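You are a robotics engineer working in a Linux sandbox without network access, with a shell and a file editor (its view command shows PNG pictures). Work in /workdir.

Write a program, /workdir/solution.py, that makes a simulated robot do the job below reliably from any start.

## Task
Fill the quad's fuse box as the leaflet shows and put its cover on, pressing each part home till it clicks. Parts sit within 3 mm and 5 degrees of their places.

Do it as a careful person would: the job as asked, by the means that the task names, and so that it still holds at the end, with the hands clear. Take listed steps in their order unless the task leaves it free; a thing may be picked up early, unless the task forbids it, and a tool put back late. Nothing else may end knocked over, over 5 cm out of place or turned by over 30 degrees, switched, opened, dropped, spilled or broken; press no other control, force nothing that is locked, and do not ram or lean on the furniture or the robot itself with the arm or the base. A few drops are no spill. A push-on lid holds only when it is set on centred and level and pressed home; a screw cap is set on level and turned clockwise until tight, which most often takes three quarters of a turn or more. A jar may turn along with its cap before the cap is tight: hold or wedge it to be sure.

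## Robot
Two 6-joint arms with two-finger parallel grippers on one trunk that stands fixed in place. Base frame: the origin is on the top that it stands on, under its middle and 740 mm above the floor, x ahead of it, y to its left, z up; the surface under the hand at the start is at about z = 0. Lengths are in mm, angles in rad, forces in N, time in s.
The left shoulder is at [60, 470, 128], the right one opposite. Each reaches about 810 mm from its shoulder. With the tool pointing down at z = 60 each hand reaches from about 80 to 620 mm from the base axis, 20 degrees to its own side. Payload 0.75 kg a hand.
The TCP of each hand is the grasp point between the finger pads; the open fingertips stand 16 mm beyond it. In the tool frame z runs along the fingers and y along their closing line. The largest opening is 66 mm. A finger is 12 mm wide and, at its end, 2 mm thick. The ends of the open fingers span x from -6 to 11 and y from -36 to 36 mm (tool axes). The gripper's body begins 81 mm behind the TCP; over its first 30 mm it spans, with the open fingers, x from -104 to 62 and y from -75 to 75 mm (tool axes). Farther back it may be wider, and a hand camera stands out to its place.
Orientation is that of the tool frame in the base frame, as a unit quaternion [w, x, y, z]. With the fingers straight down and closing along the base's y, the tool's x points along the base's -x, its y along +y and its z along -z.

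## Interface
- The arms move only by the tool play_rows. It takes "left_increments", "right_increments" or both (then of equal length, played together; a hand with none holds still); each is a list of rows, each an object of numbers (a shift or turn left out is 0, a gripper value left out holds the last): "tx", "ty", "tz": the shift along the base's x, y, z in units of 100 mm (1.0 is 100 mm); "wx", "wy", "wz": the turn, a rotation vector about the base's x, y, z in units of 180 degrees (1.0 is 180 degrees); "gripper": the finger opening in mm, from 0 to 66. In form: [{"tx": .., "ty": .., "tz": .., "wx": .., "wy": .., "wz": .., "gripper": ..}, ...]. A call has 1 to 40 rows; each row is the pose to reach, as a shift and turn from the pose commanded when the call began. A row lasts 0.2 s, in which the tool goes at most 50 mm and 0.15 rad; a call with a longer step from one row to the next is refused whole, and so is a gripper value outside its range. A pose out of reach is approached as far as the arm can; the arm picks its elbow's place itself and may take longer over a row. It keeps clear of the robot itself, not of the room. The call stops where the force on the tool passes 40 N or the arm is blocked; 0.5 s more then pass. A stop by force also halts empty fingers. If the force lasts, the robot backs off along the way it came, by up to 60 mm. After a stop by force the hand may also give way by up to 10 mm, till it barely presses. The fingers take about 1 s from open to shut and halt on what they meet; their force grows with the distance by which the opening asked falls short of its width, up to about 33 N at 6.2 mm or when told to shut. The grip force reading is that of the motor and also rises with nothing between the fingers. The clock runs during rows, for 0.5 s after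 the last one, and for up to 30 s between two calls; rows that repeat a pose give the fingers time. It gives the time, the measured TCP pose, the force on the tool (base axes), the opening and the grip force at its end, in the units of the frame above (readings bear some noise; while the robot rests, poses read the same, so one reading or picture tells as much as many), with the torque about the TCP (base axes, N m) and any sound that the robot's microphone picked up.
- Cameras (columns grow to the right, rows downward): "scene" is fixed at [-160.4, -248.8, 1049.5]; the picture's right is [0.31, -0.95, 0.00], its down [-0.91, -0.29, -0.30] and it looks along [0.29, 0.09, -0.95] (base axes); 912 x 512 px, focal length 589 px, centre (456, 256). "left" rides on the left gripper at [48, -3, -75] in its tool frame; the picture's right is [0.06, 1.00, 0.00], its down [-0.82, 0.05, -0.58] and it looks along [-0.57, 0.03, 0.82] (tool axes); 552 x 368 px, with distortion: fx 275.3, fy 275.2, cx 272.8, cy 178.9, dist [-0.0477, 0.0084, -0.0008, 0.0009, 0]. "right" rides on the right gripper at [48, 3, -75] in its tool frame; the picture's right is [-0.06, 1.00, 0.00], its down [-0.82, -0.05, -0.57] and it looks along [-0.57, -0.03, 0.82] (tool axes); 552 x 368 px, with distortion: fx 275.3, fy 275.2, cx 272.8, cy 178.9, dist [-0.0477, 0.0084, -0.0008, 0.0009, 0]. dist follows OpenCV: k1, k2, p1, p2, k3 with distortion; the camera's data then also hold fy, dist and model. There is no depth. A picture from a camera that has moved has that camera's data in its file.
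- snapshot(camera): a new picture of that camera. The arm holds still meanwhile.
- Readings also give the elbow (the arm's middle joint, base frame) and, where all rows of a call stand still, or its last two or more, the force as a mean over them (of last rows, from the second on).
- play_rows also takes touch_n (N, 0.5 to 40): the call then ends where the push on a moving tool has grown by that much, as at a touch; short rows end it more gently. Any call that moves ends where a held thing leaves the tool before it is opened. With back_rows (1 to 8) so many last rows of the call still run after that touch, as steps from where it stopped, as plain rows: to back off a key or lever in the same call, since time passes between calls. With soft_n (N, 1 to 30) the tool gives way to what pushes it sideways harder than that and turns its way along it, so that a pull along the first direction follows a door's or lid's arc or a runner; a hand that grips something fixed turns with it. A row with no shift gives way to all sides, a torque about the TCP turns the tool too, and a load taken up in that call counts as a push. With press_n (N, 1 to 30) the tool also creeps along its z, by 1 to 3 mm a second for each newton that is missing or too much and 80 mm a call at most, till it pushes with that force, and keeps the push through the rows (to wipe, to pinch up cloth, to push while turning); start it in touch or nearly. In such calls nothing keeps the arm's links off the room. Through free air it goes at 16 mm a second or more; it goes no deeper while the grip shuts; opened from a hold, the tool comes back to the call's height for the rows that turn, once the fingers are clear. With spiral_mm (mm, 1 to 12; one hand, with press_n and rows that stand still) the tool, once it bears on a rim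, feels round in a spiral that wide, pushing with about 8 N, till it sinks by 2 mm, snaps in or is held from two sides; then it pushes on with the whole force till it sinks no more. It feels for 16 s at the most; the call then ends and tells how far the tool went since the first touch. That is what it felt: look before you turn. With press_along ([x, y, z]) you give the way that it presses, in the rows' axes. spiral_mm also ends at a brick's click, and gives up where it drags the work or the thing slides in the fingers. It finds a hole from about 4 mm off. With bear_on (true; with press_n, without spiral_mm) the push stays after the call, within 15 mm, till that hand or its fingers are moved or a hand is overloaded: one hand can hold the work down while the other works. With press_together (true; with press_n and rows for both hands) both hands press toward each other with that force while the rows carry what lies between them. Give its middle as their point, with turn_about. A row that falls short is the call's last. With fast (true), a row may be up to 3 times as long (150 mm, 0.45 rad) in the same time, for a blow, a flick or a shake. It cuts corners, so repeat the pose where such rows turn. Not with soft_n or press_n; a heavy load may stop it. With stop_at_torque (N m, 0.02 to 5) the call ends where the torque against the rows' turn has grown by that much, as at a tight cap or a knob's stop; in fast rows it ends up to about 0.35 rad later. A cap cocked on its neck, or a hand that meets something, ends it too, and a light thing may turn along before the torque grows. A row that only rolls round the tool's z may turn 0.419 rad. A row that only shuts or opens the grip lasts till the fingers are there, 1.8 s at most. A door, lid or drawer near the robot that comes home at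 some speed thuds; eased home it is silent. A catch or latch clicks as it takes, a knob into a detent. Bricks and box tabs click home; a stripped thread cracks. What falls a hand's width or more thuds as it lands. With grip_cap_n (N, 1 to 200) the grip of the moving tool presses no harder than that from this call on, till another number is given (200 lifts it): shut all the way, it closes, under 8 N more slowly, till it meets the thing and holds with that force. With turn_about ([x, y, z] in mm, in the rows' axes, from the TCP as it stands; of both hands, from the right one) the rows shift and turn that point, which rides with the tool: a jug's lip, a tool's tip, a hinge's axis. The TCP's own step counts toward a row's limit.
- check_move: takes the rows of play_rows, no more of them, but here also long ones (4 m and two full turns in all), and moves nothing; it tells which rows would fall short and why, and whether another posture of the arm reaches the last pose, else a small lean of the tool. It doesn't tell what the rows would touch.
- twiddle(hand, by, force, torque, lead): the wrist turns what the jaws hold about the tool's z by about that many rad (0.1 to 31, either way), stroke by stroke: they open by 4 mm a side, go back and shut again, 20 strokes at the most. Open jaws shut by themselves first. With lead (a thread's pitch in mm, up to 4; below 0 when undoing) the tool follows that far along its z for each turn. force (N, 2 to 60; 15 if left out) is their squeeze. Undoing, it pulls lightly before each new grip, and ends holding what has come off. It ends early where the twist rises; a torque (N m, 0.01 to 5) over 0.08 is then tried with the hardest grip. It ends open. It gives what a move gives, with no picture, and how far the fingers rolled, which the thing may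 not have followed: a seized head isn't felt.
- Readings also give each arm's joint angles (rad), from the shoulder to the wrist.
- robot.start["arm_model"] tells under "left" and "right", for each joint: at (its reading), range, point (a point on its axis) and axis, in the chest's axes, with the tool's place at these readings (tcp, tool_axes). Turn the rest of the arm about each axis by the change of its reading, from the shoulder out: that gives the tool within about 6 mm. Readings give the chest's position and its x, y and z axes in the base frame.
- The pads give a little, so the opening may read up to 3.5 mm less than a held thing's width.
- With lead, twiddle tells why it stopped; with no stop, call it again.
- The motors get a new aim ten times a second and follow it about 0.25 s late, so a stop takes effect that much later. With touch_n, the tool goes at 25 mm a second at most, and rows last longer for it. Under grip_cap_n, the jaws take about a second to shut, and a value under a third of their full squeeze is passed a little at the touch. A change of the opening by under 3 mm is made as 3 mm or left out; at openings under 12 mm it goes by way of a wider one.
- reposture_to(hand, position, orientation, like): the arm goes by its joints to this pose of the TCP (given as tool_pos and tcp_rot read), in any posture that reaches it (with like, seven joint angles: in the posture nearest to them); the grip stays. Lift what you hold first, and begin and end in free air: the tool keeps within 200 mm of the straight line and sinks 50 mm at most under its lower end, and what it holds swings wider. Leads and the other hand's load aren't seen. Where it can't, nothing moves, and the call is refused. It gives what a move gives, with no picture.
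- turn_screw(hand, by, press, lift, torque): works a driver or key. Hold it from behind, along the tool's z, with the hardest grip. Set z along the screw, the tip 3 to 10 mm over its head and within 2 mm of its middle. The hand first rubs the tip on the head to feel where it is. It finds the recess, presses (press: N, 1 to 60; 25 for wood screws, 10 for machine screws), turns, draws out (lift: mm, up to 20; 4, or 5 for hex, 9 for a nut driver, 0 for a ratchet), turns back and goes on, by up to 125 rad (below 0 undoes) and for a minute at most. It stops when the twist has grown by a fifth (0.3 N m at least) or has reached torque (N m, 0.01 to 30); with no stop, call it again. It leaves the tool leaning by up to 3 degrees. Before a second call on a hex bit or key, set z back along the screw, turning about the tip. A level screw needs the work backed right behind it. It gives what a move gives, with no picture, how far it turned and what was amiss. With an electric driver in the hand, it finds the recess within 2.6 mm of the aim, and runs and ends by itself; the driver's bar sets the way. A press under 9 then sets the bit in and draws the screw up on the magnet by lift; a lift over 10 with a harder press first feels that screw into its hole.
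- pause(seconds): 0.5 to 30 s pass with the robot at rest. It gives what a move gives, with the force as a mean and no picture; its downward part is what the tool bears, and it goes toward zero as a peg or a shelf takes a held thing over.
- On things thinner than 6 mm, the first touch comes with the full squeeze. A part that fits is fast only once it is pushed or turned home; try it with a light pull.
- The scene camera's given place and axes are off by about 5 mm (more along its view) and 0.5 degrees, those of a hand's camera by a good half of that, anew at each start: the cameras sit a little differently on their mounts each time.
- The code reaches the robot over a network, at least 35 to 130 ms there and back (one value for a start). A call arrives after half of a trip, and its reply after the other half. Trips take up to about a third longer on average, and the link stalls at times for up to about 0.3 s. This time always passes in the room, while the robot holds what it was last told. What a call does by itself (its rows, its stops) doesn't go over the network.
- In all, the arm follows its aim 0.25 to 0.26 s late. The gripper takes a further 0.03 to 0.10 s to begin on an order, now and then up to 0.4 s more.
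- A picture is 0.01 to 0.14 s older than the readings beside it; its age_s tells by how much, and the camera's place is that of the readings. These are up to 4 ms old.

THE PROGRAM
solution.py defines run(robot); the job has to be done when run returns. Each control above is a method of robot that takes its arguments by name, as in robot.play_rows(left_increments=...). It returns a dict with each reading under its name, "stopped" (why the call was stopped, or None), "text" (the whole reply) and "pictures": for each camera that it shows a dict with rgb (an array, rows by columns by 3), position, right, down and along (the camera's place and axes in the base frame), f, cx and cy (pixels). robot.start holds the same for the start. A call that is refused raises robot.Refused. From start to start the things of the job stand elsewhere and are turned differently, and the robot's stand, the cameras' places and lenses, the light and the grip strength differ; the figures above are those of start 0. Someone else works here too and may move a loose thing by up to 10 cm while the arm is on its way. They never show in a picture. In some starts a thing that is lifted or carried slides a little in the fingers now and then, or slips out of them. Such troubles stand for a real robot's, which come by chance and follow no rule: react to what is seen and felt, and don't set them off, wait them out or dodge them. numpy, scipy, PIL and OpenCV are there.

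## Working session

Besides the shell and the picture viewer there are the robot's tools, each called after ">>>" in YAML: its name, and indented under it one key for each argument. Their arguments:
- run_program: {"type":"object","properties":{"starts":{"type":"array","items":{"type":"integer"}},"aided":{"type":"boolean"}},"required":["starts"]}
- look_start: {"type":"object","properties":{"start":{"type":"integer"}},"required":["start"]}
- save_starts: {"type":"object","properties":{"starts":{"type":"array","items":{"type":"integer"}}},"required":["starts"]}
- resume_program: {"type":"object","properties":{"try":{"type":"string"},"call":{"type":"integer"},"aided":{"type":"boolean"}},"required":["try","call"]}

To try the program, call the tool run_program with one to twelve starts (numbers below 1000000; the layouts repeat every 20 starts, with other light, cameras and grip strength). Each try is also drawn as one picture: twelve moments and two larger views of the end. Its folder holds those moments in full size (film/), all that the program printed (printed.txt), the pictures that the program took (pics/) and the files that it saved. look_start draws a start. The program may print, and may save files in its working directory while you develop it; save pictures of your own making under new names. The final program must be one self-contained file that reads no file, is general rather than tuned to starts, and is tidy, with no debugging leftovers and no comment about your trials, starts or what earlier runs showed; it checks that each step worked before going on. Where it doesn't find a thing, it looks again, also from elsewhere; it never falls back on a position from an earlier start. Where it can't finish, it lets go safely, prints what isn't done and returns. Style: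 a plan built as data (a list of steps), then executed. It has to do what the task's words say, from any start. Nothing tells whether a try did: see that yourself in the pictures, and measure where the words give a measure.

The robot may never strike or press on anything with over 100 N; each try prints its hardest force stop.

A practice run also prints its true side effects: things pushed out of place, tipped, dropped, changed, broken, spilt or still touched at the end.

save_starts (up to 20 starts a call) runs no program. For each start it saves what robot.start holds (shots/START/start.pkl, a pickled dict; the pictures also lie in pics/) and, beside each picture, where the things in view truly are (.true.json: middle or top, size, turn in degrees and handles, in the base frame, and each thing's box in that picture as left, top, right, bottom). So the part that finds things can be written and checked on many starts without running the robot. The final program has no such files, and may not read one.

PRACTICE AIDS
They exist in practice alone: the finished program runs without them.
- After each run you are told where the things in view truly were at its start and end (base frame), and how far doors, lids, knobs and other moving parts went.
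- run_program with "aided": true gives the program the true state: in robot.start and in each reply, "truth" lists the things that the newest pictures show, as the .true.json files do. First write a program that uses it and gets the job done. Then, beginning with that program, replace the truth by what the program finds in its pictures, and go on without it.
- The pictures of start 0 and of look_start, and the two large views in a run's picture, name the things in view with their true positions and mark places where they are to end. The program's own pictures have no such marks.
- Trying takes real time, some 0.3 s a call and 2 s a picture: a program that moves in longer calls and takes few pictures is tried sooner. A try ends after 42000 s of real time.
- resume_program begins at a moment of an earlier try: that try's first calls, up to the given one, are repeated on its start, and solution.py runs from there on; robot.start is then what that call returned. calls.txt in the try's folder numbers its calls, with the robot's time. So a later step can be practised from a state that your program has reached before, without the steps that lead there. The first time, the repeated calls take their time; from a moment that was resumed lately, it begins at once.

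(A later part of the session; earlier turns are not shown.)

```bash
cd /workdir && cat src/c_shapes.py
```

```text
# ---------------------------------------------------------------- the things' shapes

WOOD, TAN, STEEL, BLACK = (145, 122, 92), (168, 125, 72), (120, 115, 106), (66, 63, 61)
BRASS, PAPER, GLASS = (150, 122, 68), (215, 205, 190), (127, 123, 115)
GREY, GOLD = (151, 149, 150), (135, 102, 40)
COLOURS = {"red": (184, 60, 57), "yellow": (232, 190, 60), "blue": (77, 105, 173),
           "orange": (245, 135, 65), "green": (78, 157, 85), "white": (240, 228, 205)}


def bench(x, y, z, colour=WOOD):
    return [block(x, y, (z - 0.1, z), colour, PAINT)]


# The box's frame lies in the middle of its top, with the label row on its -x side.
FUSE_WAYS = {"red": 71.0, "yellow": 53.0, "blue": 35.0, "orange": 17.0, "green": -1.0}
RELAY_WAYS = (-29.0, -63.0)
LEDGE, PLATE, BOX_HEIGHT, RACK_HEIGHT, COVER_HEIGHT = 18.0, 30.0, 33.0, 19.0, 46.5
RELAY_PINS = ((-7.95, 0, 4.6, 2.05), (0, 8.4, 4.6, 2.05), (0, -8.4, 4.6, 2.05), (8.55, 0, 2.05, 4.6))
SLOTS = np.array([(x, y, 5.4, 2.05) for y in FUSE_WAYS.values() for x in (-8.5, 8.5)]
                 + [(x, y + dy, a, b) for y in RELAY_WAYS for x, dy, a, b in RELAY_PINS])
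SLOT_RIMS = np.concatenate([ring(a - 0.5, b - 0.5, 0, (2, 2), 0, x)[0] + (0, y, 0) for x, y, a, b in SLOTS])
BOX = ([block(22, 84, (-LEDGE, 0), BLACK, "foot"), block(24.8, 86.5, (-PLATE, -LEDGE), BLACK, "top side"),
        block((-47, 45.4), 107.4, (-BOX_HEIGHT, -PLATE), STEEL, PAINT)] + bench(62, 115, -BOX_HEIGHT)
       + [block((-41.7, -28), (y - 8, y + 8), (-PLATE, 0.1 - PLATE), COLOURS[name], "foot")
          for name, y in FUSE_WAYS.items()]
       + [block((-39.8, -29.9), (y - 15.5, y + 15.5), (-PLATE, 0.1 - PLATE), PAPER, "foot") for y in RELAY_WAYS]
       + [block((x - a + rim, x + a - rim), (y - b + rim, y + b - rim), (0, 0.01 + rim / 100), colour, PAINT)
          for x, y, a, b in SLOTS for rim, colour in ((0, BRASS), (1.05, (45, 35, 20)))])


# A part's frame lies in the middle of its body's underside, so that it meets the way's when home.
def fuse(colour):
    return [block(14.55, 4.4, (18.9, 21.4), colour, "foot side"), block(14.4, 3.35, (0, 18.9), colour, "top")]


BLADES = [block((x - 4, x + 4), 0.4, (-12.7, 0), STEEL, "top") for x in (-8.5, 8.5)]
RELAY = [block(14, 14, (2.4, 25), GREY, "foot", 1.3), block(14, 14, (0, 2.4), BLACK, PAINT),
         block((-12.5, -8.9), 11.1, (25, 25.1), PAPER, PAINT)]
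# The relay's white stripe and both borders of its black base, each with its lighter side to the right.
RELAY_LINES = join(ring(1.8, 11.1, 25, (2, 0.5), 0.9, -10.7),
                   *[line_points(np.array([-x * side, 14 * side, z]), np.array([x * side, 14 * side, z]), 2)
                     for side in (-1, 1) for x, z in ((12, 2.4), (-12, 0))])
# The ways in which a dropped relay rests, with the height of its frame; on its side its pins point along y.
Rest = namedtuple("Rest", "blocks height standing")
ON_PINS = Rest(RELAY + bench(36, 36, -11), 11, True)
ON_RACK = Rest(RELAY + bench(24, 40, -11, TAN), 11 + RACK_HEIGHT, True)
ON_HEAD = Rest([block(14, 14, (0, 22.6), GREY, "top", 1.3), block(14, 14, (22.6, 25), BLACK, "foot side")]
               + [block((x - 1.2, x + 1.2), (y - 1.2, y + 1.2), (25, 36), GOLD, PAINT) for x, y, _, _ in RELAY_PINS]
               + bench(27, 27, 0), 0, False)
ON_SIDE = Rest([block(14, (-12.5, 10.1), (0, 28), GREY, "", 1.3), block(14, (10.1, 12.5), (0, 28), BLACK, PAINT),
                block(10, (12.5, 23.5), (8, 20), GOLD, PAINT)] + bench(27, 27, 0), 0, False)


def seated(body):
    """A part among others in the box: its top is lit and its sides lie in the shade."""
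    low, high, colour, _, radius = body[0]
    dark = tuple(0.35 * np.array(colour) + 0.65 * np.array(BLACK))
    return [Block(low * (1, 1, 0), high, dark, "foot side", radius),
            Block(np.r_[low[:2], high[2]], high + (0, 0, 0.01), colour, PAINT)] + body[2:]


FUSE_RACK = [block(24, 116, (-RACK_HEIGHT, 0), TAN, "foot side")] + bench(48, 128, -RACK_HEIGHT)
RELAY_RACK = [block(24, 51, (-RACK_HEIGHT, 0), TAN, "foot side")] + bench(42, 66, -RACK_HEIGHT)
FUSE_PLACES, RELAY_PLACES = (-100, -60, -20, 20, 60, 100), (-29, 29)
COVER = [block(25, 87, (0, COVER_HEIGHT), GLASS)]
CROWN, RIM = ring(25, 87, COVER_HEIGHT), ring(25.3, 88, 2)
BANDS = [block(x, y, (0, 4), None) for x, y in (((24.5, 25.3), 87), ((-25.3, -24.5), 87),
                                                (25, (86.5, 87.3)), (25, (-87.3, -86.5)))]
# The ways in which a fallen cover rests: its own frame from one under it, and its width and height that way.
Lie = namedtuple("Lie", "frame width height")
ON_RIM = Lie(np.eye(4), 50, COVER_HEIGHT)
ON_WALL = Lie(shift(COVER_HEIGHT / 2, 0, 25) @ turn("y", -90), COVER_HEIGHT, 50)
ON_CROWN = Lie(shift(z=COVER_HEIGHT) @ turn("y", 180), 50, COVER_HEIGHT)

# The middle between the fingertips' ends, in the tool's frame.
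TIP = shift(3.65, 0, 16.2)
DOWN = frame(np.diag([-1.0, 1.0, -1.0]))


def finger_outline(side, opening):
    """Tip corners and a far point on each long edge of a finger, in the frame of the tips."""
    points = np.array([(11.05, 14.7, -30.2), (4.95, 1.9, 0), (4.95, -0.1, 0), (-4.95, -0.1, 0), (-15.75, 2.9, -30.2)])
    points[:, 1] = side * (points[:, 1] + opening / 2)
    return points


def clearance(tips, opening, pose, blocks):
    """How near the open fingers, which grow stouter toward the hand, come to the blocks of a thing at that pose."""
    points = [(x, side * (opening / 2 + y), -up) for side in (-1, 1) for up in range(0, 51, 10)
              for x in (-5 - 0.36 * up, 0, 5 + 0.2 * up) for y in (0, 2 + 0.42 * up)]
    points = place(inv(pose) @ tips, points)
    return min(np.maximum(b.low - points, points - b.high).max(1).min() for b in blocks)


def finger_mask(view, tips, opening, grow=3):
    mask = np.zeros((view.height, view.width), np.float32)
    for side in (-1, 1):
        outer, a, b, c, inner = finger_outline(side, opening)
        line = np.array([a + 1.6 * (outer - a), outer, (a + outer) / 2, a, b, c, inner, c + 1.8 * (inner - c)])
        pixels = view.project(tips, line)
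        edge = 0 if side < 0 else view.width
        corners = np.r_[pixels, [(pixels[-1, 0], view.height), (edge, view.height), (edge, pixels[0, 1])]]
        cv2.fillPoly(mask, [np.round(corners).astype(np.int32)], 1.0)
    return cv2.dilate(mask, np.ones((2 * grow + 1, 2 * grow + 1), np.uint8))


def find_fingers(view, guess, opening):
    """The frame of the fingertips as this camera sees it, and how well it fits."""
    lines, signs = [], []
    for side in (-1, 1):
        outer, a, b, c, inner = finger_outline(side, opening)
        for start, end, sign in ((b, c, 1), (a, outer, -1), (c, inner, 1)):
            lines.append(line_points(start, start + 0.9 * (end - start), 2.0, 1.2))
            signs += [sign * side] * len(lines[-1][0])
    edges = join(*lines)
    outward = 2 * edge_frames(view, guess, *edges)[2] * np.array(signs)[:, None]
    light = np.log(cv2.GaussianBlur(view.rgb.mean(2), (0, 0), 1.2) + 10)
    offsets = grid_of((11, 0.8), (8, 0.8), (13, 1))
    pixels = view.project(guess, edges[0] + offsets[:, None])
    score = np.minimum(sample(light, pixels + outward) - sample(light, pixels - outward), 0.5).sum(1)
    pose = guess @ shift(*offsets[score.argmax()])
    for reach in (4, 2):
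        marks = edge_marks(view, pose, edges, reach, floor=2.5)
        pose, misfit = fit_pose(view, pose, marks, guess, [6, 6, 6, 0.003, 0.003, 0.003], reach / 3)
    return pose, support(marks, misfit, 0.7)


def slot_marks(view, pose, reach, blocks):
    """Finds the brass rim of each free slot near the place where the box's pose puts it."""
    light = view.rgb[..., 0] * 0.7 + view.rgb[..., 1] * 0.3
    eye, found = inv(pose)[:3, 3], []

    def window(half):
        return np.stack(np.meshgrid(np.arange(-half[0], half[0] + 0.1, 0.5),
                                    np.arange(-half[1], half[1] + 0.1, 0.5)), -1)

    def patch(local, size, soft):
        return np.prod(special.erf((size - local) / soft) + special.erf((size + local) / soft), -1) / 4

    for x, y, a, b in SLOTS:
        corners = np.array([(x + i * (a + 0.8), y + j * (b + 0.8), 0) for i in (-1, 0, 1) for j in (-1, 1)])
        if hidden(eye, corners, blocks).any() or sample(view.mask, view.project(pose, corners)).max() > 0.5:
            continue
        centre, along_x, along_y = view.project(pose, [(x, y, 0), (x + 1, y, 0), (x, y + 1, 0)])
        stretch = np.c_[along_x - centre, along_y - centre]
        half = np.ceil(np.abs(stretch) @ [a + 1.3, b + 1.3] + 1).astype(int)
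        if not view.inside(np.array([centre - half, centre + half])).all() or abs(np.linalg.det(stretch)) < 0.3:
            continue
        back = np.linalg.inv(stretch)
        local, soft, size = window(half) @ back.T, 1.06 * np.linalg.norm(back, axis=1), np.array([a, b])
        template = (patch(local, size, soft) - 1.65 * patch(local, size - 1.05, soft)).astype(np.float32)
        score = cv2.matchTemplate(sample(light, centre + window(half + reach)), template, cv2.TM_CCOEFF_NORMED)
        i, j = np.add(np.unravel_index(score[1:-1, 1:-1].argmax(), np.subtract(score.shape, 2)), 1)
        top = np.array([j + vertex(*score[i, j - 1:j + 2]), i + vertex(*score[i - 1:i + 2, j])])
        found.append((x, y, 0, *(centre + top / 2 - reach), 6 * score[i, j] ** 4 * (score[i, j] > 0.6)))
    found = np.repeat(np.array(found).reshape(-1, 6), 2, 0)
    return found[:, :3], found[:, 3:5], np.tile(np.eye(2), (len(found) // 2, 1)), found[:, 5]


def track(view, pose, prior, spread, blocks, slots=False):
    """Fits a shape's edges to a picture, from a pose that is a few pixels off. Gives their support too."""
    for reach in (5, 3, 2):
        marks = edge_marks(view, pose, block_edges(view, pose, blocks, 2.2), reach)
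        if slots:
            marks = join(marks, slot_marks(view, pose, reach, blocks))
        pose, misfit = fit_pose(view, pose, marks, prior, spread, reach / 3)
    return pose, support(marks, misfit)


def track_part(view, pose, prior, spread, blocks):
    """Fits a fuse or a relay in the fingers; a relay's own markings count double, as no background spoils them."""
    for reach in (5, 3, 2):
        marks = edge_marks(view, pose, block_edges(view, pose, blocks, 2.2), reach)
        if blocks[0] is RELAY[0]:
            shown = ~hidden(inv(pose)[:3, 3], RELAY_LINES[0], blocks)
            lines = edge_marks(view, pose, [column[shown] for column in RELAY_LINES], reach, 8, "rise")
            marks = join(marks, lines, lines)
        pose, misfit = fit_pose(view, pose, marks, prior, spread, reach / 3)
    return pose, closeness(marks, misfit)


def tint(view, colour):
    """For each pixel, from 0 to 1, how well it has the hue of that strong colour."""
    seen, wanted = tones(view.rgb)[..., 1:] @ (1, 1j), tones(colour)[1:] @ (1, 1j)
    ratio = seen / wanted
    return (np.clip((ratio.real - 0.4) / 0.35, 0, 1) * np.exp(-(np.angle(ratio) / 0.45) ** 4)).astype(np.float32)


def outlined(view, pose, blocks, tinted):
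    """How well, up to 1, a shape's outline has its own colour just inside and another just outside."""
    here, _, normal, _ = edge_frames(view, pose, *block_edges(view, pose, blocks, 1.5))
    sides = here + np.array([-2.5, 2.5])[:, None, None] * normal
    inward = np.diff(sample(shade(view, pose, blocks, 0), sides), axis=0)[0]
    keep = (np.abs(inward) > 0.8) & (sample(view.mask, sides).max(0) < 0.5)
    return float((inward * np.diff(sample(tinted, sides), axis=0)[0])[keep].sum() / max(keep.sum(), 1))


def find_held(view, prior, tips, body, extras):
    """Finds a fuse or relay that may have slid, or tipped about the pads. Gives the fit's merit too."""
    narrow, wide = (0.5, 1.5, 1.5, 0.04, 0.005, 0.005), (1, 6, 6, 0.12, 0.012, 0.012)
    tinted = None if body is RELAY else tint(view, body[0].colour)
    pad = place(inv(prior) @ tips, (0, 0, -7))

    def fit(start, spread):
        pose, merit = track_part(view, start, prior, spread, body + extras)
        if tinted is not None:
            merit = (merit + outlined(view, pose, body, tinted)) / 2
        return merit + 0.04 * (spread is narrow) - 0.25 * abs(untwist(inv(prior) @ pose)[3]), merit, pose

    fits = [fit(prior, narrow)]
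    for reach, enough in ((1, 0.78), (2, 0.64), (3, 0.55)):
        if max(one[1] for one in fits) < enough:
            offsets = grid_of((2 * reach, 2), (3 * reach, 3), (7 * reach, 7))
            for y, z, degrees in offsets[np.abs(offsets / (2, 3, 7)).max(1) == reach]:
                fits.append(fit(prior @ shift(*(pad + (0, y, z))) @ turn("x", degrees) @ shift(*-pad), wide))
    return max(fits, key=lambda one: one[0])[:0:-1]


def striped(view, pose, plain_at=(-5, 10.7)):
    """Whether the relay's white stripe, which marks its key, stands out from these other places on its top."""
    spots = grid_of((1, 1), (8, 1), (0, 1)) + np.array([[(x, 0, 25)] for x in (-10.7, *plain_at)])
    pixels = view.project(pose, spots)
    stripe, *others = np.median(sample(view.rgb, pixels), (1, 2))
    even = min(others) > max(max(others) / 1.2, np.median(view.rgb[view.mask < 0.5]) / 2)
    return even and stripe > 1.15 * max(others) and sample(view.mask, pixels).mean(1).max() < 0.25


def fit_stray(view, pose, prior, spread, rest):
    """Fits a dropped relay, all of which has to show. Gives the merit too, which is above zero for a true fit."""
    pose, share = track(view, pose, prior, spread, rest.blocks)
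    pixels = view.project(pose, block_edges(view, pose, rest.blocks, 2)[0])
    shown = view.inside(pixels) & (sample(view.mask, pixels) < 0.5)
    if shown.sum() <= 0.8 * len(shown):
        return pose, -1.0
    grey = np.clip(beside(tones(view.rgb), view.wood)[..., 2] / -0.12, 0, 1)
    merit = share + 2 * fitness(view, pose, rest.blocks) + 0.5 * outlined(view, pose, rest.blocks[:2], grey)
    if rest.standing:
        pose = track_part(view, pose, prior, spread, RELAY)[0]
    return pose, merit - (2.3 if rest is ON_SIDE else 2.15)


def find_strays(view):
    """What may be dropped relays in a picture, best first: the merit, the way of resting and the pose of each."""
    view, found, spread = view.against(bench_tones(view)), [], (6, 6, 10, 0.05, 0.05, 0.3)
    rays = view.rays(np.stack(np.meshgrid(np.arange(view.width), np.arange(view.height)), -1)) @ view.pose[:3, :3].T
    view = view.without((np.hypot(rays[..., 0], rays[..., 1]) > -1.5 * rays[..., 2]).astype(np.float32))
    for rest, turns in ((ON_SIDE, 360), (ON_HEAD, 90), (ON_PINS, 90), (ON_RACK, 180)):
        for pose in sweep(view, rest.blocks, rest.height, range(0, turns, 18), 5):
            rough = match(view, pose, rest.blocks, spread, (4, 2, 1.2))[0]
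            starts = [rough @ turn("z", degrees) for degrees in QUARTERS]
            fits = [fit_stray(view, start, start, spread, rest) for start in starts]
            fits = [(merit, rest, fine) for fine, merit in fits
                    if merit > -0.1 and (not rest.standing or striped(view, fine))]
            found += sorted(fits, key=lambda one: one[0])[-1:]
    return sorted(found, key=lambda one: -one[0])


def glare(view):
    """A mask of the spots where the clear cover mirrors a lamp."""
    light = view.rgb.min(2)
    return cv2.dilate((light > max(205, 1.7 * np.median(light))).astype(np.float32), np.ones((9, 9), np.uint8))


def match_rim(view, pose, spread):
    """Poses within about that spread that put the cover's red rim on thin red lines; the rim leaves its roll open."""
    best = match_lines(view, pose, spread, RIM[0], REDNESS)
    return [best @ turn("y", degrees) for degrees in (0, -2, 2, -4, 4, -6, 6)]


def track_cover(view, pose, prior, spread, rim=True):
    """Fits the cover by its top's edges and its rim; the support is that of the worse of the two."""
    view = view.without(glare(view))
    for reach in (5, 4, 2.5):
        sets = [edge_marks(view, pose, CROWN, reach, 1.8)] + [edge_marks(view, pose, RIM, reach, 0.6, "red")] * rim
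        pose, misfit = fit_pose(view, pose, join(*sets), prior, spread, reach / 3)
    return pose, min(map(support, sets, np.split(misfit, [len(sets[0][0])])))


def find_held_cover(view, prior):
    """Finds the cover in the fingers, where it may have slid down. Gives the fit's merit too."""
    pose, merit = track_cover(view, prior, prior, (0.5, 1.5, 1.5, 0.04, 0.005, 0.005))
    fits, wide = [(merit + 0.04, pose)], (2, 6, 6, 0.12, 0.04, 0.012)
    for slide in (0, 7, 14):
        if slide == 0 or max(one[0] for one in fits) < 0.9:
            starts = match_rim(view, prior @ shift(z=-slide), wide)
            fits += [track_cover(view, start, prior, wide)[::-1] for start in starts]
    return max(fits, key=lambda one: one[0])[::-1]


def rimmed(view, pose):
    """How well, up to 1, the red in and round the cover is just what its rim would show."""
    dim = hidden(inv(pose)[:3, 3], np.array([(b.low + b.high) / 2 for b in BANDS]) - (0, 0, 2), COVER)
    wanted = np.max([shade(view, pose, [band], 0) * (1 - 0.65 * behind) for band, behind in zip(BANDS, dim)], 0)
    near = (shade(view, pose, COVER, 25) > 0) & (view.mask < 0.5)
    if not wanted[near].any():
        return 0.0
    both = [cv2.GaussianBlur(wanted, (0, 0), 1.7)[near], ridges(view, REDNESS, 17)[near]]
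    return float(np.corrcoef(np.sqrt(both))[0, 1])


def fit_fallen(view, pose, prior, spread, lie):
    """Fits the cover as it rests that way, by its outline and its rim. Gives the merit too, up to 1."""
    view, pose, prior = view.without(glare(view)), pose @ lie.frame, prior @ lie.frame
    for reach in (5, 4, 2.5):
        sets = [edge_marks(view, pose, block_edges(view, pose, [COVER[0]._replace(skip="foot")], 3), reach, 1.8),
                edge_marks(view, pose, RIM, reach, 0.6, "red")]
        pose, _ = fit_pose(view, pose, join(*sets), prior, spread, reach / 3)
    outline, rim = (misfits(view, pose, marks) for marks in sets)
    merit = (support(sets[0], outline) + closeness(sets[1], rim / 1.5) + 2 * rimmed(view, pose)) / 4
    fit_fallen.last = np.array([support(sets[0], outline), closeness(sets[1], rim / 1.5), rimmed(view, pose), len(outline), len(rim)]); self.note() if 0 else 0
    return pose @ inv(lie.frame), merit * min(1, np.sqrt(len(outline) / 60))


def through_cover(view, pose):
    """The picture of what lies under the cover, with its haze taken out."""
    clear = view.without(np.maximum(glare(view), 1 - shade(view, pose, [block(20, 84, (46, COVER_HEIGHT), None)], 0)))
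    haze = np.median(view.rgb[clear.mask < 0.5], 0) if clear.mask.min() < 0.5 else 0
    clear.rgb = np.clip((view.rgb - haze) * 2.5 + 0.8 * haze, 0, 255).astype(np.float32)
    return clear


def read_colours(view, pose):
    """Tells which fuse stands at each place of the rack, and how far the worst is from its colour."""
    spots = grid_of((9, 1.5), (2, 1), (0, 1)) + np.array([(0, y, 21.4) for y in FUSE_PLACES])[:, None]
    pixels = view.project(pose, spots)
    if not view.inside(pixels).all() or sample(view.mask, pixels).max() > 0.5:
        return None, np.inf
    seen, known = tones(np.median(sample(view.rgb, pixels), 1)), tones(list(COLOURS.values()))
    cost = (((seen - seen.mean(0))[:, None] - (known - known.mean(0))) ** 2).sum(2)
    places, names = optimize.linear_sum_assignment(cost)
    return {FUSE_PLACES[i]: list(COLOURS)[j] for i, j in zip(places, names)}, np.sqrt(cost[places, names].max())


def shade(view, pose, blocks, grow=2):
    """A mask of what these blocks cover."""
    mask = np.zeros((view.height, view.width), np.float32)
    for low, high, *_ in blocks:
        pixels = view.project(pose, list(itertools.product(*zip(low, high))))
        cv2.fillConvexPoly(mask, cv2.convexHull(np.round(pixels).astype(np.int32)), 1.0)
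    return cv2.dilate(mask, np.ones((2 * grow + 1, 2 * grow + 1), np.uint8))
```

```bash
cd /workdir && cat src/d_arm.py src/e_things.py
```

```text
# ---------------------------------------------------------------- the arms

# Forces in N: a touch, more than the joints' friction can feign, and the most to put on a part.
TOUCH, BUMP, SIDEWAYS, HARDEST = 7.0, 12.0, 27.0, 35.0


class Stuck(Exception):
    """A step didn't work out."""


class Slipped(Stuck):
    """The part has left the fingers."""


class Awkward(Stuck):
    """The part is held so that it can't be put in."""


class Lost(Stuck):
    """A thing isn't where it was thought to be."""

    def __init__(self, thing):
        super().__init__(f"the {thing.name} isn't where it was seen")
        self.thing = thing


def between(start, goal):
    """The shift and the turn, in the base's axes, that lead from one pose to another."""
    return np.r_[goal[:3, 3] - start[:3, 3], Rotation.from_matrix(goal[:3, :3] @ start[:3, :3].T).as_rotvec()]


def advanced(pose, way):
    return frame(Rotation.from_rotvec(way[3:]).as_matrix() @ pose[:3, :3], pose[:3, 3] + way[:3])


def row_of(way):
    return dict(zip(("tx", "ty", "tz", "wx", "wy", "wz"), (way / np.repeat([100, np.pi], 3)).tolist()))


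class Hand:
    """One arm, steered in joint space so that the friction's dead band can be allowed for.

    All poses are in the frame of the readings; `tips` is where the hand's camera sees the
    fingertips, in the tool's frame, so that fingers and things share the camera's errors.
    """

    GIVE = np.array([2.5, 2.5, 2.0, 3.0, 3.0, 3.0]) / 1e6  # rad for each N mm on a joint

    def __init__(self, robot, side):
        self.robot, self.side, start = robot, side, robot.start
        model = start["arm_model"][side]
        chest = frame(np.array(start["chest axes"]).T, start["chest position"])
        self.used = [i for i, axis in enumerate(model["axis"]) if np.linalg.norm(axis) > 0.5]
        axes = np.array(model["axis"])[self.used] @ chest[:3, :3].T
        self.axes = axes / np.linalg.norm(axes, axis=1, keepdims=True)
        self.pivots = place(chest, np.array(model["point"])[self.used])
        self.zero = np.array(model["at"])[self.used]
        self.rest = chest @ frame(Rotation.from_matrix(np.array(model["tool_axes"]).T).as_matrix(), model["tcp"])
        self.shoulder = self.pivots[1]
        self.outward = np.sign(self.shoulder[1])
        self.take(start)
        self.command, self.slack = self.pose, np.zeros(6)
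        view = View(start["pictures"][side])
        self.mount, self.looks = inv(view.pose) @ self.pose, 0
        self.seen_tips = find_fingers(view, self.mount @ TIP, self.opening)[0]
        self.least_opening, self.touching, self.clicked = 0.0, False, False

    @property
    def tips(self):
        return inv(self.mount) @ self.seen_tips

    def take(self, reply):
        self.reply = reply
        self.pose = reading_pose(reply, self.side)
        self.opening = reply[self.side + "_opening"]
        self.force = np.array(reply.get(self.side + "_mean force", reply[self.side + "_force"]), float)
        self.joints = self.solve(self.pose, np.array(reply[self.side + "_joint angles"])[self.used])

    def chain(self, joints):
        """The tool's pose at these joint angles and its Jacobian."""
        pose, lines = np.eye(4), []
        turns = Rotation.from_rotvec(self.axes * (joints - self.zero)[:, None]).as_matrix()
        for axis, pivot, rot in zip(self.axes, self.pivots, turns):
            lines.append((pose[:3, :3] @ axis, place(pose, pivot)))
            pose = pose @ frame(rot, pivot - rot @ pivot)
        pose = pose @ self.rest
        axes, pivots = np.array(lines).transpose(1, 0, 2)
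        return pose, np.c_[np.cross(axes, pose[:3, 3] - pivots), axes].T

    def solve(self, pose, joints):
        scale = np.repeat([1, 200], 3)
        for _ in range(30):
            now, jacobian = self.chain(joints)
            error, jacobian = between(now, pose) * scale, jacobian * scale[:, None]
            if np.abs(error).max() < 0.005:
                break
            step = np.linalg.solve(jacobian.T @ jacobian + 4 * np.eye(6), jacobian.T @ error)
            joints = joints + step / max(1, np.abs(step).max() / 0.3)
        return joints

    def reaches(self, *poses, spare=20):
        """Whether the arm reaches these poses, even if they lie that much nearer or farther."""
        rows = []
        for pose, extra in itertools.product(poses, (-spare, spare)):
            away = pose[:2, 3] - self.shoulder[:2]
            rows.append(row_of(between(self.command, shift(*(extra * away / np.linalg.norm(away))) @ pose)))
        return "would fall short" not in self.robot.check_move(**{self.side + "_increments": rows})["text"]

    def stretched(self, pose):
        """Whether the elbow would be too straight there to steer the tool finely."""
        return self.solve(pose, self.joints)[2] < 0.33

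    def band(self, joints):
        """How far friction keeps each joint behind its command."""
        wrist = place(self.chain(joints)[0], (0, 0, -150))
        reach = np.linalg.norm((wrist - self.shoulder)[:2])
        return np.array([2.6, 4 + 0.029 * reach, 6, 2, 2.5, 3.5]) / 1000

    def play(self, commands, grip=None, slack=None):
        """Plays commanded poses as rows; a stop is a fault unless a touch is expected."""
        path, lag = [], self.lag
        self.slack = self.slack if slack is None else slack
        for last, command in zip([self.command] + commands, commands):
            way = between(last, command)
            count = int(max(np.linalg.norm(way[:3]) / 48, np.linalg.norm(way[3:]) / 0.14)) + 1
            path += [advanced(last, way * part) for part in np.arange(1, count + 1) / count]
        while path:
            rows = [row_of(between(self.command, pose)) for pose in path[:40]]
            if grip is not None:
                rows[0]["gripper"] = float(grip)
            self.take(self.robot.play_rows(**{self.side + "_increments": rows}))
            self.command, path, stopped = path[len(rows) - 1], path[40:], self.reply["stopped"]
            heard = str(self.reply.get("heard"))  # A part snaps into its seat and pops out of it.
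            self.clicked = (self.clicked or "snap" in heard or "click" in heard) and "pop" not in heard
            if stopped:
                self.command, self.slack, path = self.pose, np.zeros(6), []
            elif "out of reach" in self.reply["text"]:
                self.command, self.slack, path = advanced(self.pose, lag), np.zeros(6), []
            if self.opening < self.least_opening:
                self.least_opening = 0.0
                raise Slipped("it slipped out of the fingers")
            if stopped and not self.touching:
                raise Stuck(stopped)

    @property
    def lag(self):
        """How far the tool is behind its command, friction aside."""
        return between(self.chain(self.joints + self.slack)[0], self.command)

    def follow(self, poses, grip=None, push=(0, 0, 0)):
        """Takes the tool through these poses, each joint led by its dead band, adding a push in N."""
        joints, slack, commands = self.joints, self.slack, []
        give = self.GIVE * (self.chain(joints)[1][:3].T @ push)
        for pose in poses:
            goal = self.solve(pose, joints)
            moving = ((goal - joints) * slack > 0) | (np.abs(goal - joints) > 0.0008)
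            slack = np.where(moving, np.sign(goal - joints) * self.band(goal), slack)
            joints = np.where(moving, goal, joints)
            commands.append(advanced(self.chain(joints + slack + give)[0], self.lag))
        self.play(commands, grip, slack)

    def move(self, goal, grip=None, pace=35.0):
        """A straight move that eases in and out."""
        start, way = self.pose, between(self.pose, goal)
        count = min(30, int(np.ceil(1.5 * max(np.linalg.norm(way[:3]) / pace, np.linalg.norm(way[3:]) / 0.11))) + 1)
        parts = np.arange(1, count + 1) / count
        self.follow([advanced(start, way * part ** 2 * (3 - 2 * part)) for part in parts], grip)

    def settle(self, goal, within, below=1.5, tries=5, pace=15):
        """Moves to the goal till the fingertips are that near to it, sideways and in height."""
        for _ in range(tries):
            self.move(goal, pace=pace)
            if self.force[2] > BUMP:
                raise Stuck("the hand bumped into something")
            miss = (self.pose @ self.tips - goal @ self.tips)[:3, 3]
            if np.linalg.norm(miss[:2]) < within and abs(miss[2]) < below:
                break
        if np.linalg.norm(miss) > 6 + within + below:
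            raise Stuck("the hand doesn't get there")

    def relax(self, lag):
        """Stays in place and all but stops pushing; lag is what it was in free air."""
        self.play([shift(z=-2) @ advanced(self.pose, lag)] * 2, slack=np.zeros(6))

    def grip(self, opening):
        self.least_opening = 0.0
        self.play([self.command], opening)

    def look(self):
        """Takes a picture; the tool's place in the camera's frame is the mean over all of them."""
        view = View(self.robot.snapshot(camera=self.side)["pictures"][self.side])
        self.looks += 1
        self.mount = blend(self.mount, inv(view.pose) @ self.pose, 1 / self.looks)
        return view

    def fingers(self, view):
        return finger_mask(view, self.seen_tips, self.opening)


# ---------------------------------------------------------------- the things on the bench

# How far a pose may be off, in mm and rad.
LOOSE, NEAR = (18, 18, 12, 0.06, 0.06, 0.08), (4, 4, 4, 0.03, 0.03, 0.03)
AGAIN, CLOSE = (2.5, 2.5, 2.5, 0.012, 0.012, 0.012), (1, 1, 1, 0.006, 0.006, 0.006)


class Thing:
    """Something that stands on the bench, the parts that it bears, and its pose as each hand saw it."""

    # The headings to look for it at, the most that it may seem to lean, and the fingers' pace near it.
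    turns, steepest, approach = range(-90, 90, 10), 10, 15

    def __init__(self, name, blocks, height, parts=()):
        self.name, self.blocks, self.height, self.parts = name, blocks, height, dict(parts)
        self.guess, self.poses = None, {}

    def shape(self, parts=None):
        return self.blocks + [b for y, body in (parts or self.parts).items() for b in moved(body, y=y)]

    def pose(self, hand):
        return self.poses.get(hand.side, self.guess)

    def appraise(self, view, pose):
        """Improves a rough pose in a picture from afar, and scores it."""
        return match(view, pose, self.shape(), (6, 6, 6, 0.04, 0.04, 0.08), (5, 2.5))

    def confirm(self, view, pose):
        """Checks, in a picture from near by, what the fit leaves open."""

    def doubt(self):
        """Expects less of the thing's looks, after it wasn't recognised."""

    def search(self, view, prior, spread):
        """Rough poses to start a fit from; rows of like parts can mislead a wide search, so it has several."""
        offsets = (0, -35, 35) if spread is LOOSE else (0,)
        return [match(view, prior @ shift(y=y), self.shape(), spread)[0] for y in offsets]

    def fit(self, view, pose, prior, spread):
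        """The exact pose in a picture from near by, and its merit, which is above zero for a true fit."""
        pose, share = track(view, pose, prior, spread, self.shape())
        return pose, self.merit(share, fitness(view, pose, self.shape()))

    @staticmethod
    def merit(share, like):
        return share + like if share > 0.58 and like > 0.55 else -1.0


class Box(Thing):
    turns = range(-180, 180, 12)

    def search(self, view, prior, spread):
        roughs = super().search(view, prior, spread)
        free = SLOT_RIMS[~hidden(inv(prior)[:3, 3], SLOT_RIMS + (0, 0, 0.1), self.shape())]
        return (roughs + [match_lines(view, rough, NEAR, free, YELLOWNESS) for rough in [prior] + roughs]
                + [prior @ shift(x=x) for x in (-2, 2)])

    def fit(self, view, pose, prior, spread):
        """Where free slots should show, they have to."""
        pose, share = track(view, pose, prior, spread, self.shape(), slots=True)
        merit, slots = self.merit(share, fitness(view, pose, self.shape())), slot_marks(view, pose, 2, self.shape())[3]
        found = ((slots > 0).sum() + 2) / (len(slots) + 4)
        return pose, merit + found if found > 0.3 else -1.0

    def veiled(self):
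        """The box as it shows through the cover: only by the parts in it."""
        thing = Thing(self.name, [BOX[0]._replace(skip=PAINT)], self.height, self.parts)
        thing.guess, thing.poses = self.guess, self.poses
        return thing


class FuseRack(Thing):
    colours = None

    def appraise(self, view, pose):
        pose, score = super().appraise(view, pose)
        colours = None if self.colours else read_colours(view, pose)[0]
        if colours:
            score = max(score, fitness(view, pose, self.shape(self.fuses(colours))))
        return pose, score

    @staticmethod
    def fuses(colours):
        return {y: fuse(COLOURS[name]) for y, name in colours.items()}

    def read(self, view, rough):
        """The merit of a rough pose for the full rack, the exact pose, and the fuses' colours.

        The picture has to reach past both ends, or the row could be counted from the wrong fuse.
        """
        colours, doubt = read_colours(view, rough)
        if colours is None or not view.inside(view.project(rough, [(0, -140, 21), (0, 140, 21)])).all():
            return -1.0, rough, None
        shape = self.shape(self.fuses(colours))
        pose, share = track(view, rough, rough, LOOSE, shape)
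        return 2 * share + fitness(view, pose, shape) - doubt, pose, colours

    def place_of(self, part):
        return next(y for y, name in self.colours.items() if name == part.colour)


class RelayRack(Thing):
    def place_of(self, part):
        return max(self.parts or RELAY_PLACES)

    def confirm(self, view, pose):
        """The rack looks the same from both ends; the relay's stripe tells which way round it is."""
        if striped(view, pose @ shift(y=max(self.parts)) @ turn("z", 180), plain_at=[10.7]):
            self.guess, self.poses = self.guess @ turn("z", 180), {}
            self.parts = {-y: body for y, body in self.parts.items()}
            raise Stuck("it stands the other way round")

    def doubt(self):
        """A relay that slips may fall back onto its place, so anything may show there."""
        self.blocks = RELAY_RACK + [block(18, (y - 20, y + 20), (0, 36), None, PAINT)
                                    for y in RELAY_PLACES if y not in self.parts]


class Stray(Thing):
    """A dropped relay, and the picture in which it was found."""

    steepest, approach = 25, 4

    def __init__(self, hand, view, rest, pose):
        super().__init__("dropped relay", rest.blocks, rest.height)
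        self.rest, self.wood = rest, bench_tones(view)
        self.view = view.without(shade(view, pose, solid(rest.blocks), 3))
        self.guess = self.poses[hand.side] = view.pose @ pose

    def search(self, view, prior, spread):
        return [match(view.against(self.wood), prior, self.blocks, spread, (4, 2, 1.2))[0]]

    def fit(self, view, pose, prior, spread):
        """Once it is known, it need not stand out as well from what lies round it."""
        pose, merit = fit_stray(view.against(self.wood), pose, prior, spread, self.rest)
        return pose, merit + 0.45

    def holds(self):
        """Ways to take it from above: the pads' frame on it, its width there, and how far askew they meet it."""
        low, high = bounds(solid(self.blocks))
        for degrees, skew in itertools.product(QUARTERS, (0, -25, 25)):
            axis = degrees % 180 // 90
            middle = np.eye(2)[axis] * (low + high)[axis] / 2
            yield shift(*middle, 14) @ turn("z", degrees + skew), (high - low)[axis], abs(skew)


class Cover(Thing):
    def place_of(self, part):
        return 0

    def appraise(self, view, pose):
        """Much on the bench is as grey as the cover, so its red rim and its top's edges have to show too."""
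        pose, score = super().appraise(view, pose)
        if score < 0.45:
            return pose, score
        scores = []
        for y in (0, -30, 30):
            rough = match_lines(view, pose @ shift(y=y), (5, 15, 8, 0.04, 0.03, 0.06), RIM[0], REDNESS)
            fine = track_cover(view, rough, rough, (4, 8, 8, 0.04, 0.04, 0.04))[0]
            rim, crown = edge_marks(view, fine, RIM, 2, 0.6, "red"), edge_marks(view, fine, CROWN, 2, 1.8)
            lines = [closeness(marks, misfits(view, fine, marks) / 1.5) for marks in (rim, rim, crown)]
            shown = min(1, np.sqrt(len(rim[0]) / 100))
            scores.append((fine, 0.06 + shown * np.mean(lines + [fitness(view, fine, self.shape())])))
        return max(scores, key=lambda one: one[1])

    def search(self, view, prior, spread):
        roughs = super().search(view, prior, spread) if spread is LOOSE else [prior]
        return [pose for rough in roughs for pose in match_rim(view, rough, (4, 8, 6, 0.07, 0.02, 0.03))]

    def fit(self, view, pose, prior, spread):
        pose, share = track_cover(view, pose, prior, spread)
        return pose, share if share > 0.7 else -1.0


class FallenCover(Thing):
    """The cover after a fall; its frame lies under it, whichever way up it rests."""

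    steepest, approach = 35, 8

    def __init__(self, hand, lie, pose):
        super().__init__("fallen cover", [block(lie.width / 2, 87, (0, lie.height), GLASS)], 0)
        self.lie = lie
        self.guess = self.poses[hand.side] = pose

    def search(self, view, prior, spread):
        rough = match_lines(view, prior, (4, 8, 6, 0.07, 0.02, 0.03), place(self.lie.frame, RIM[0]), REDNESS)
        return [rough @ turn("y", degrees) for degrees in (0, -4, 4)]

    def fit(self, view, pose, prior, spread):
        pose, merit = fit_fallen(view, pose, prior, spread, self.lie)
        return pose, merit - 0.4


# prongs: how far a part goes into its seat; entry: how far in it surely has found the way;
# pad: the height on it at which the fingers hold it; opening: how wide they come down over it, from hover;
# lean: the tool's best lean for seeing it; extras: what shows of it once it is lifted;
# leeway: how much more than its width a good grip may measure.
Kind = namedtuple("Kind", "source prongs entry width pad opening hover lean extras leeway", defaults=[1.5])
FUSE_KIND = Kind("fuses", prongs=12.7, entry=4, width=29, pad=13, opening=44, hover=60, lean=0, extras=BLADES)
RELAY_KIND = Kind("relays", prongs=11, entry=4, width=27.5, pad=12, opening=42, hover=60, lean=14, extras=[])
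COVER_KIND = Kind("cover", prongs=LEDGE, entry=7, width=50, pad=31, opening=66, hover=90, lean=0, extras=[])
Part = namedtuple("Part", "name kind colour body seat")
```

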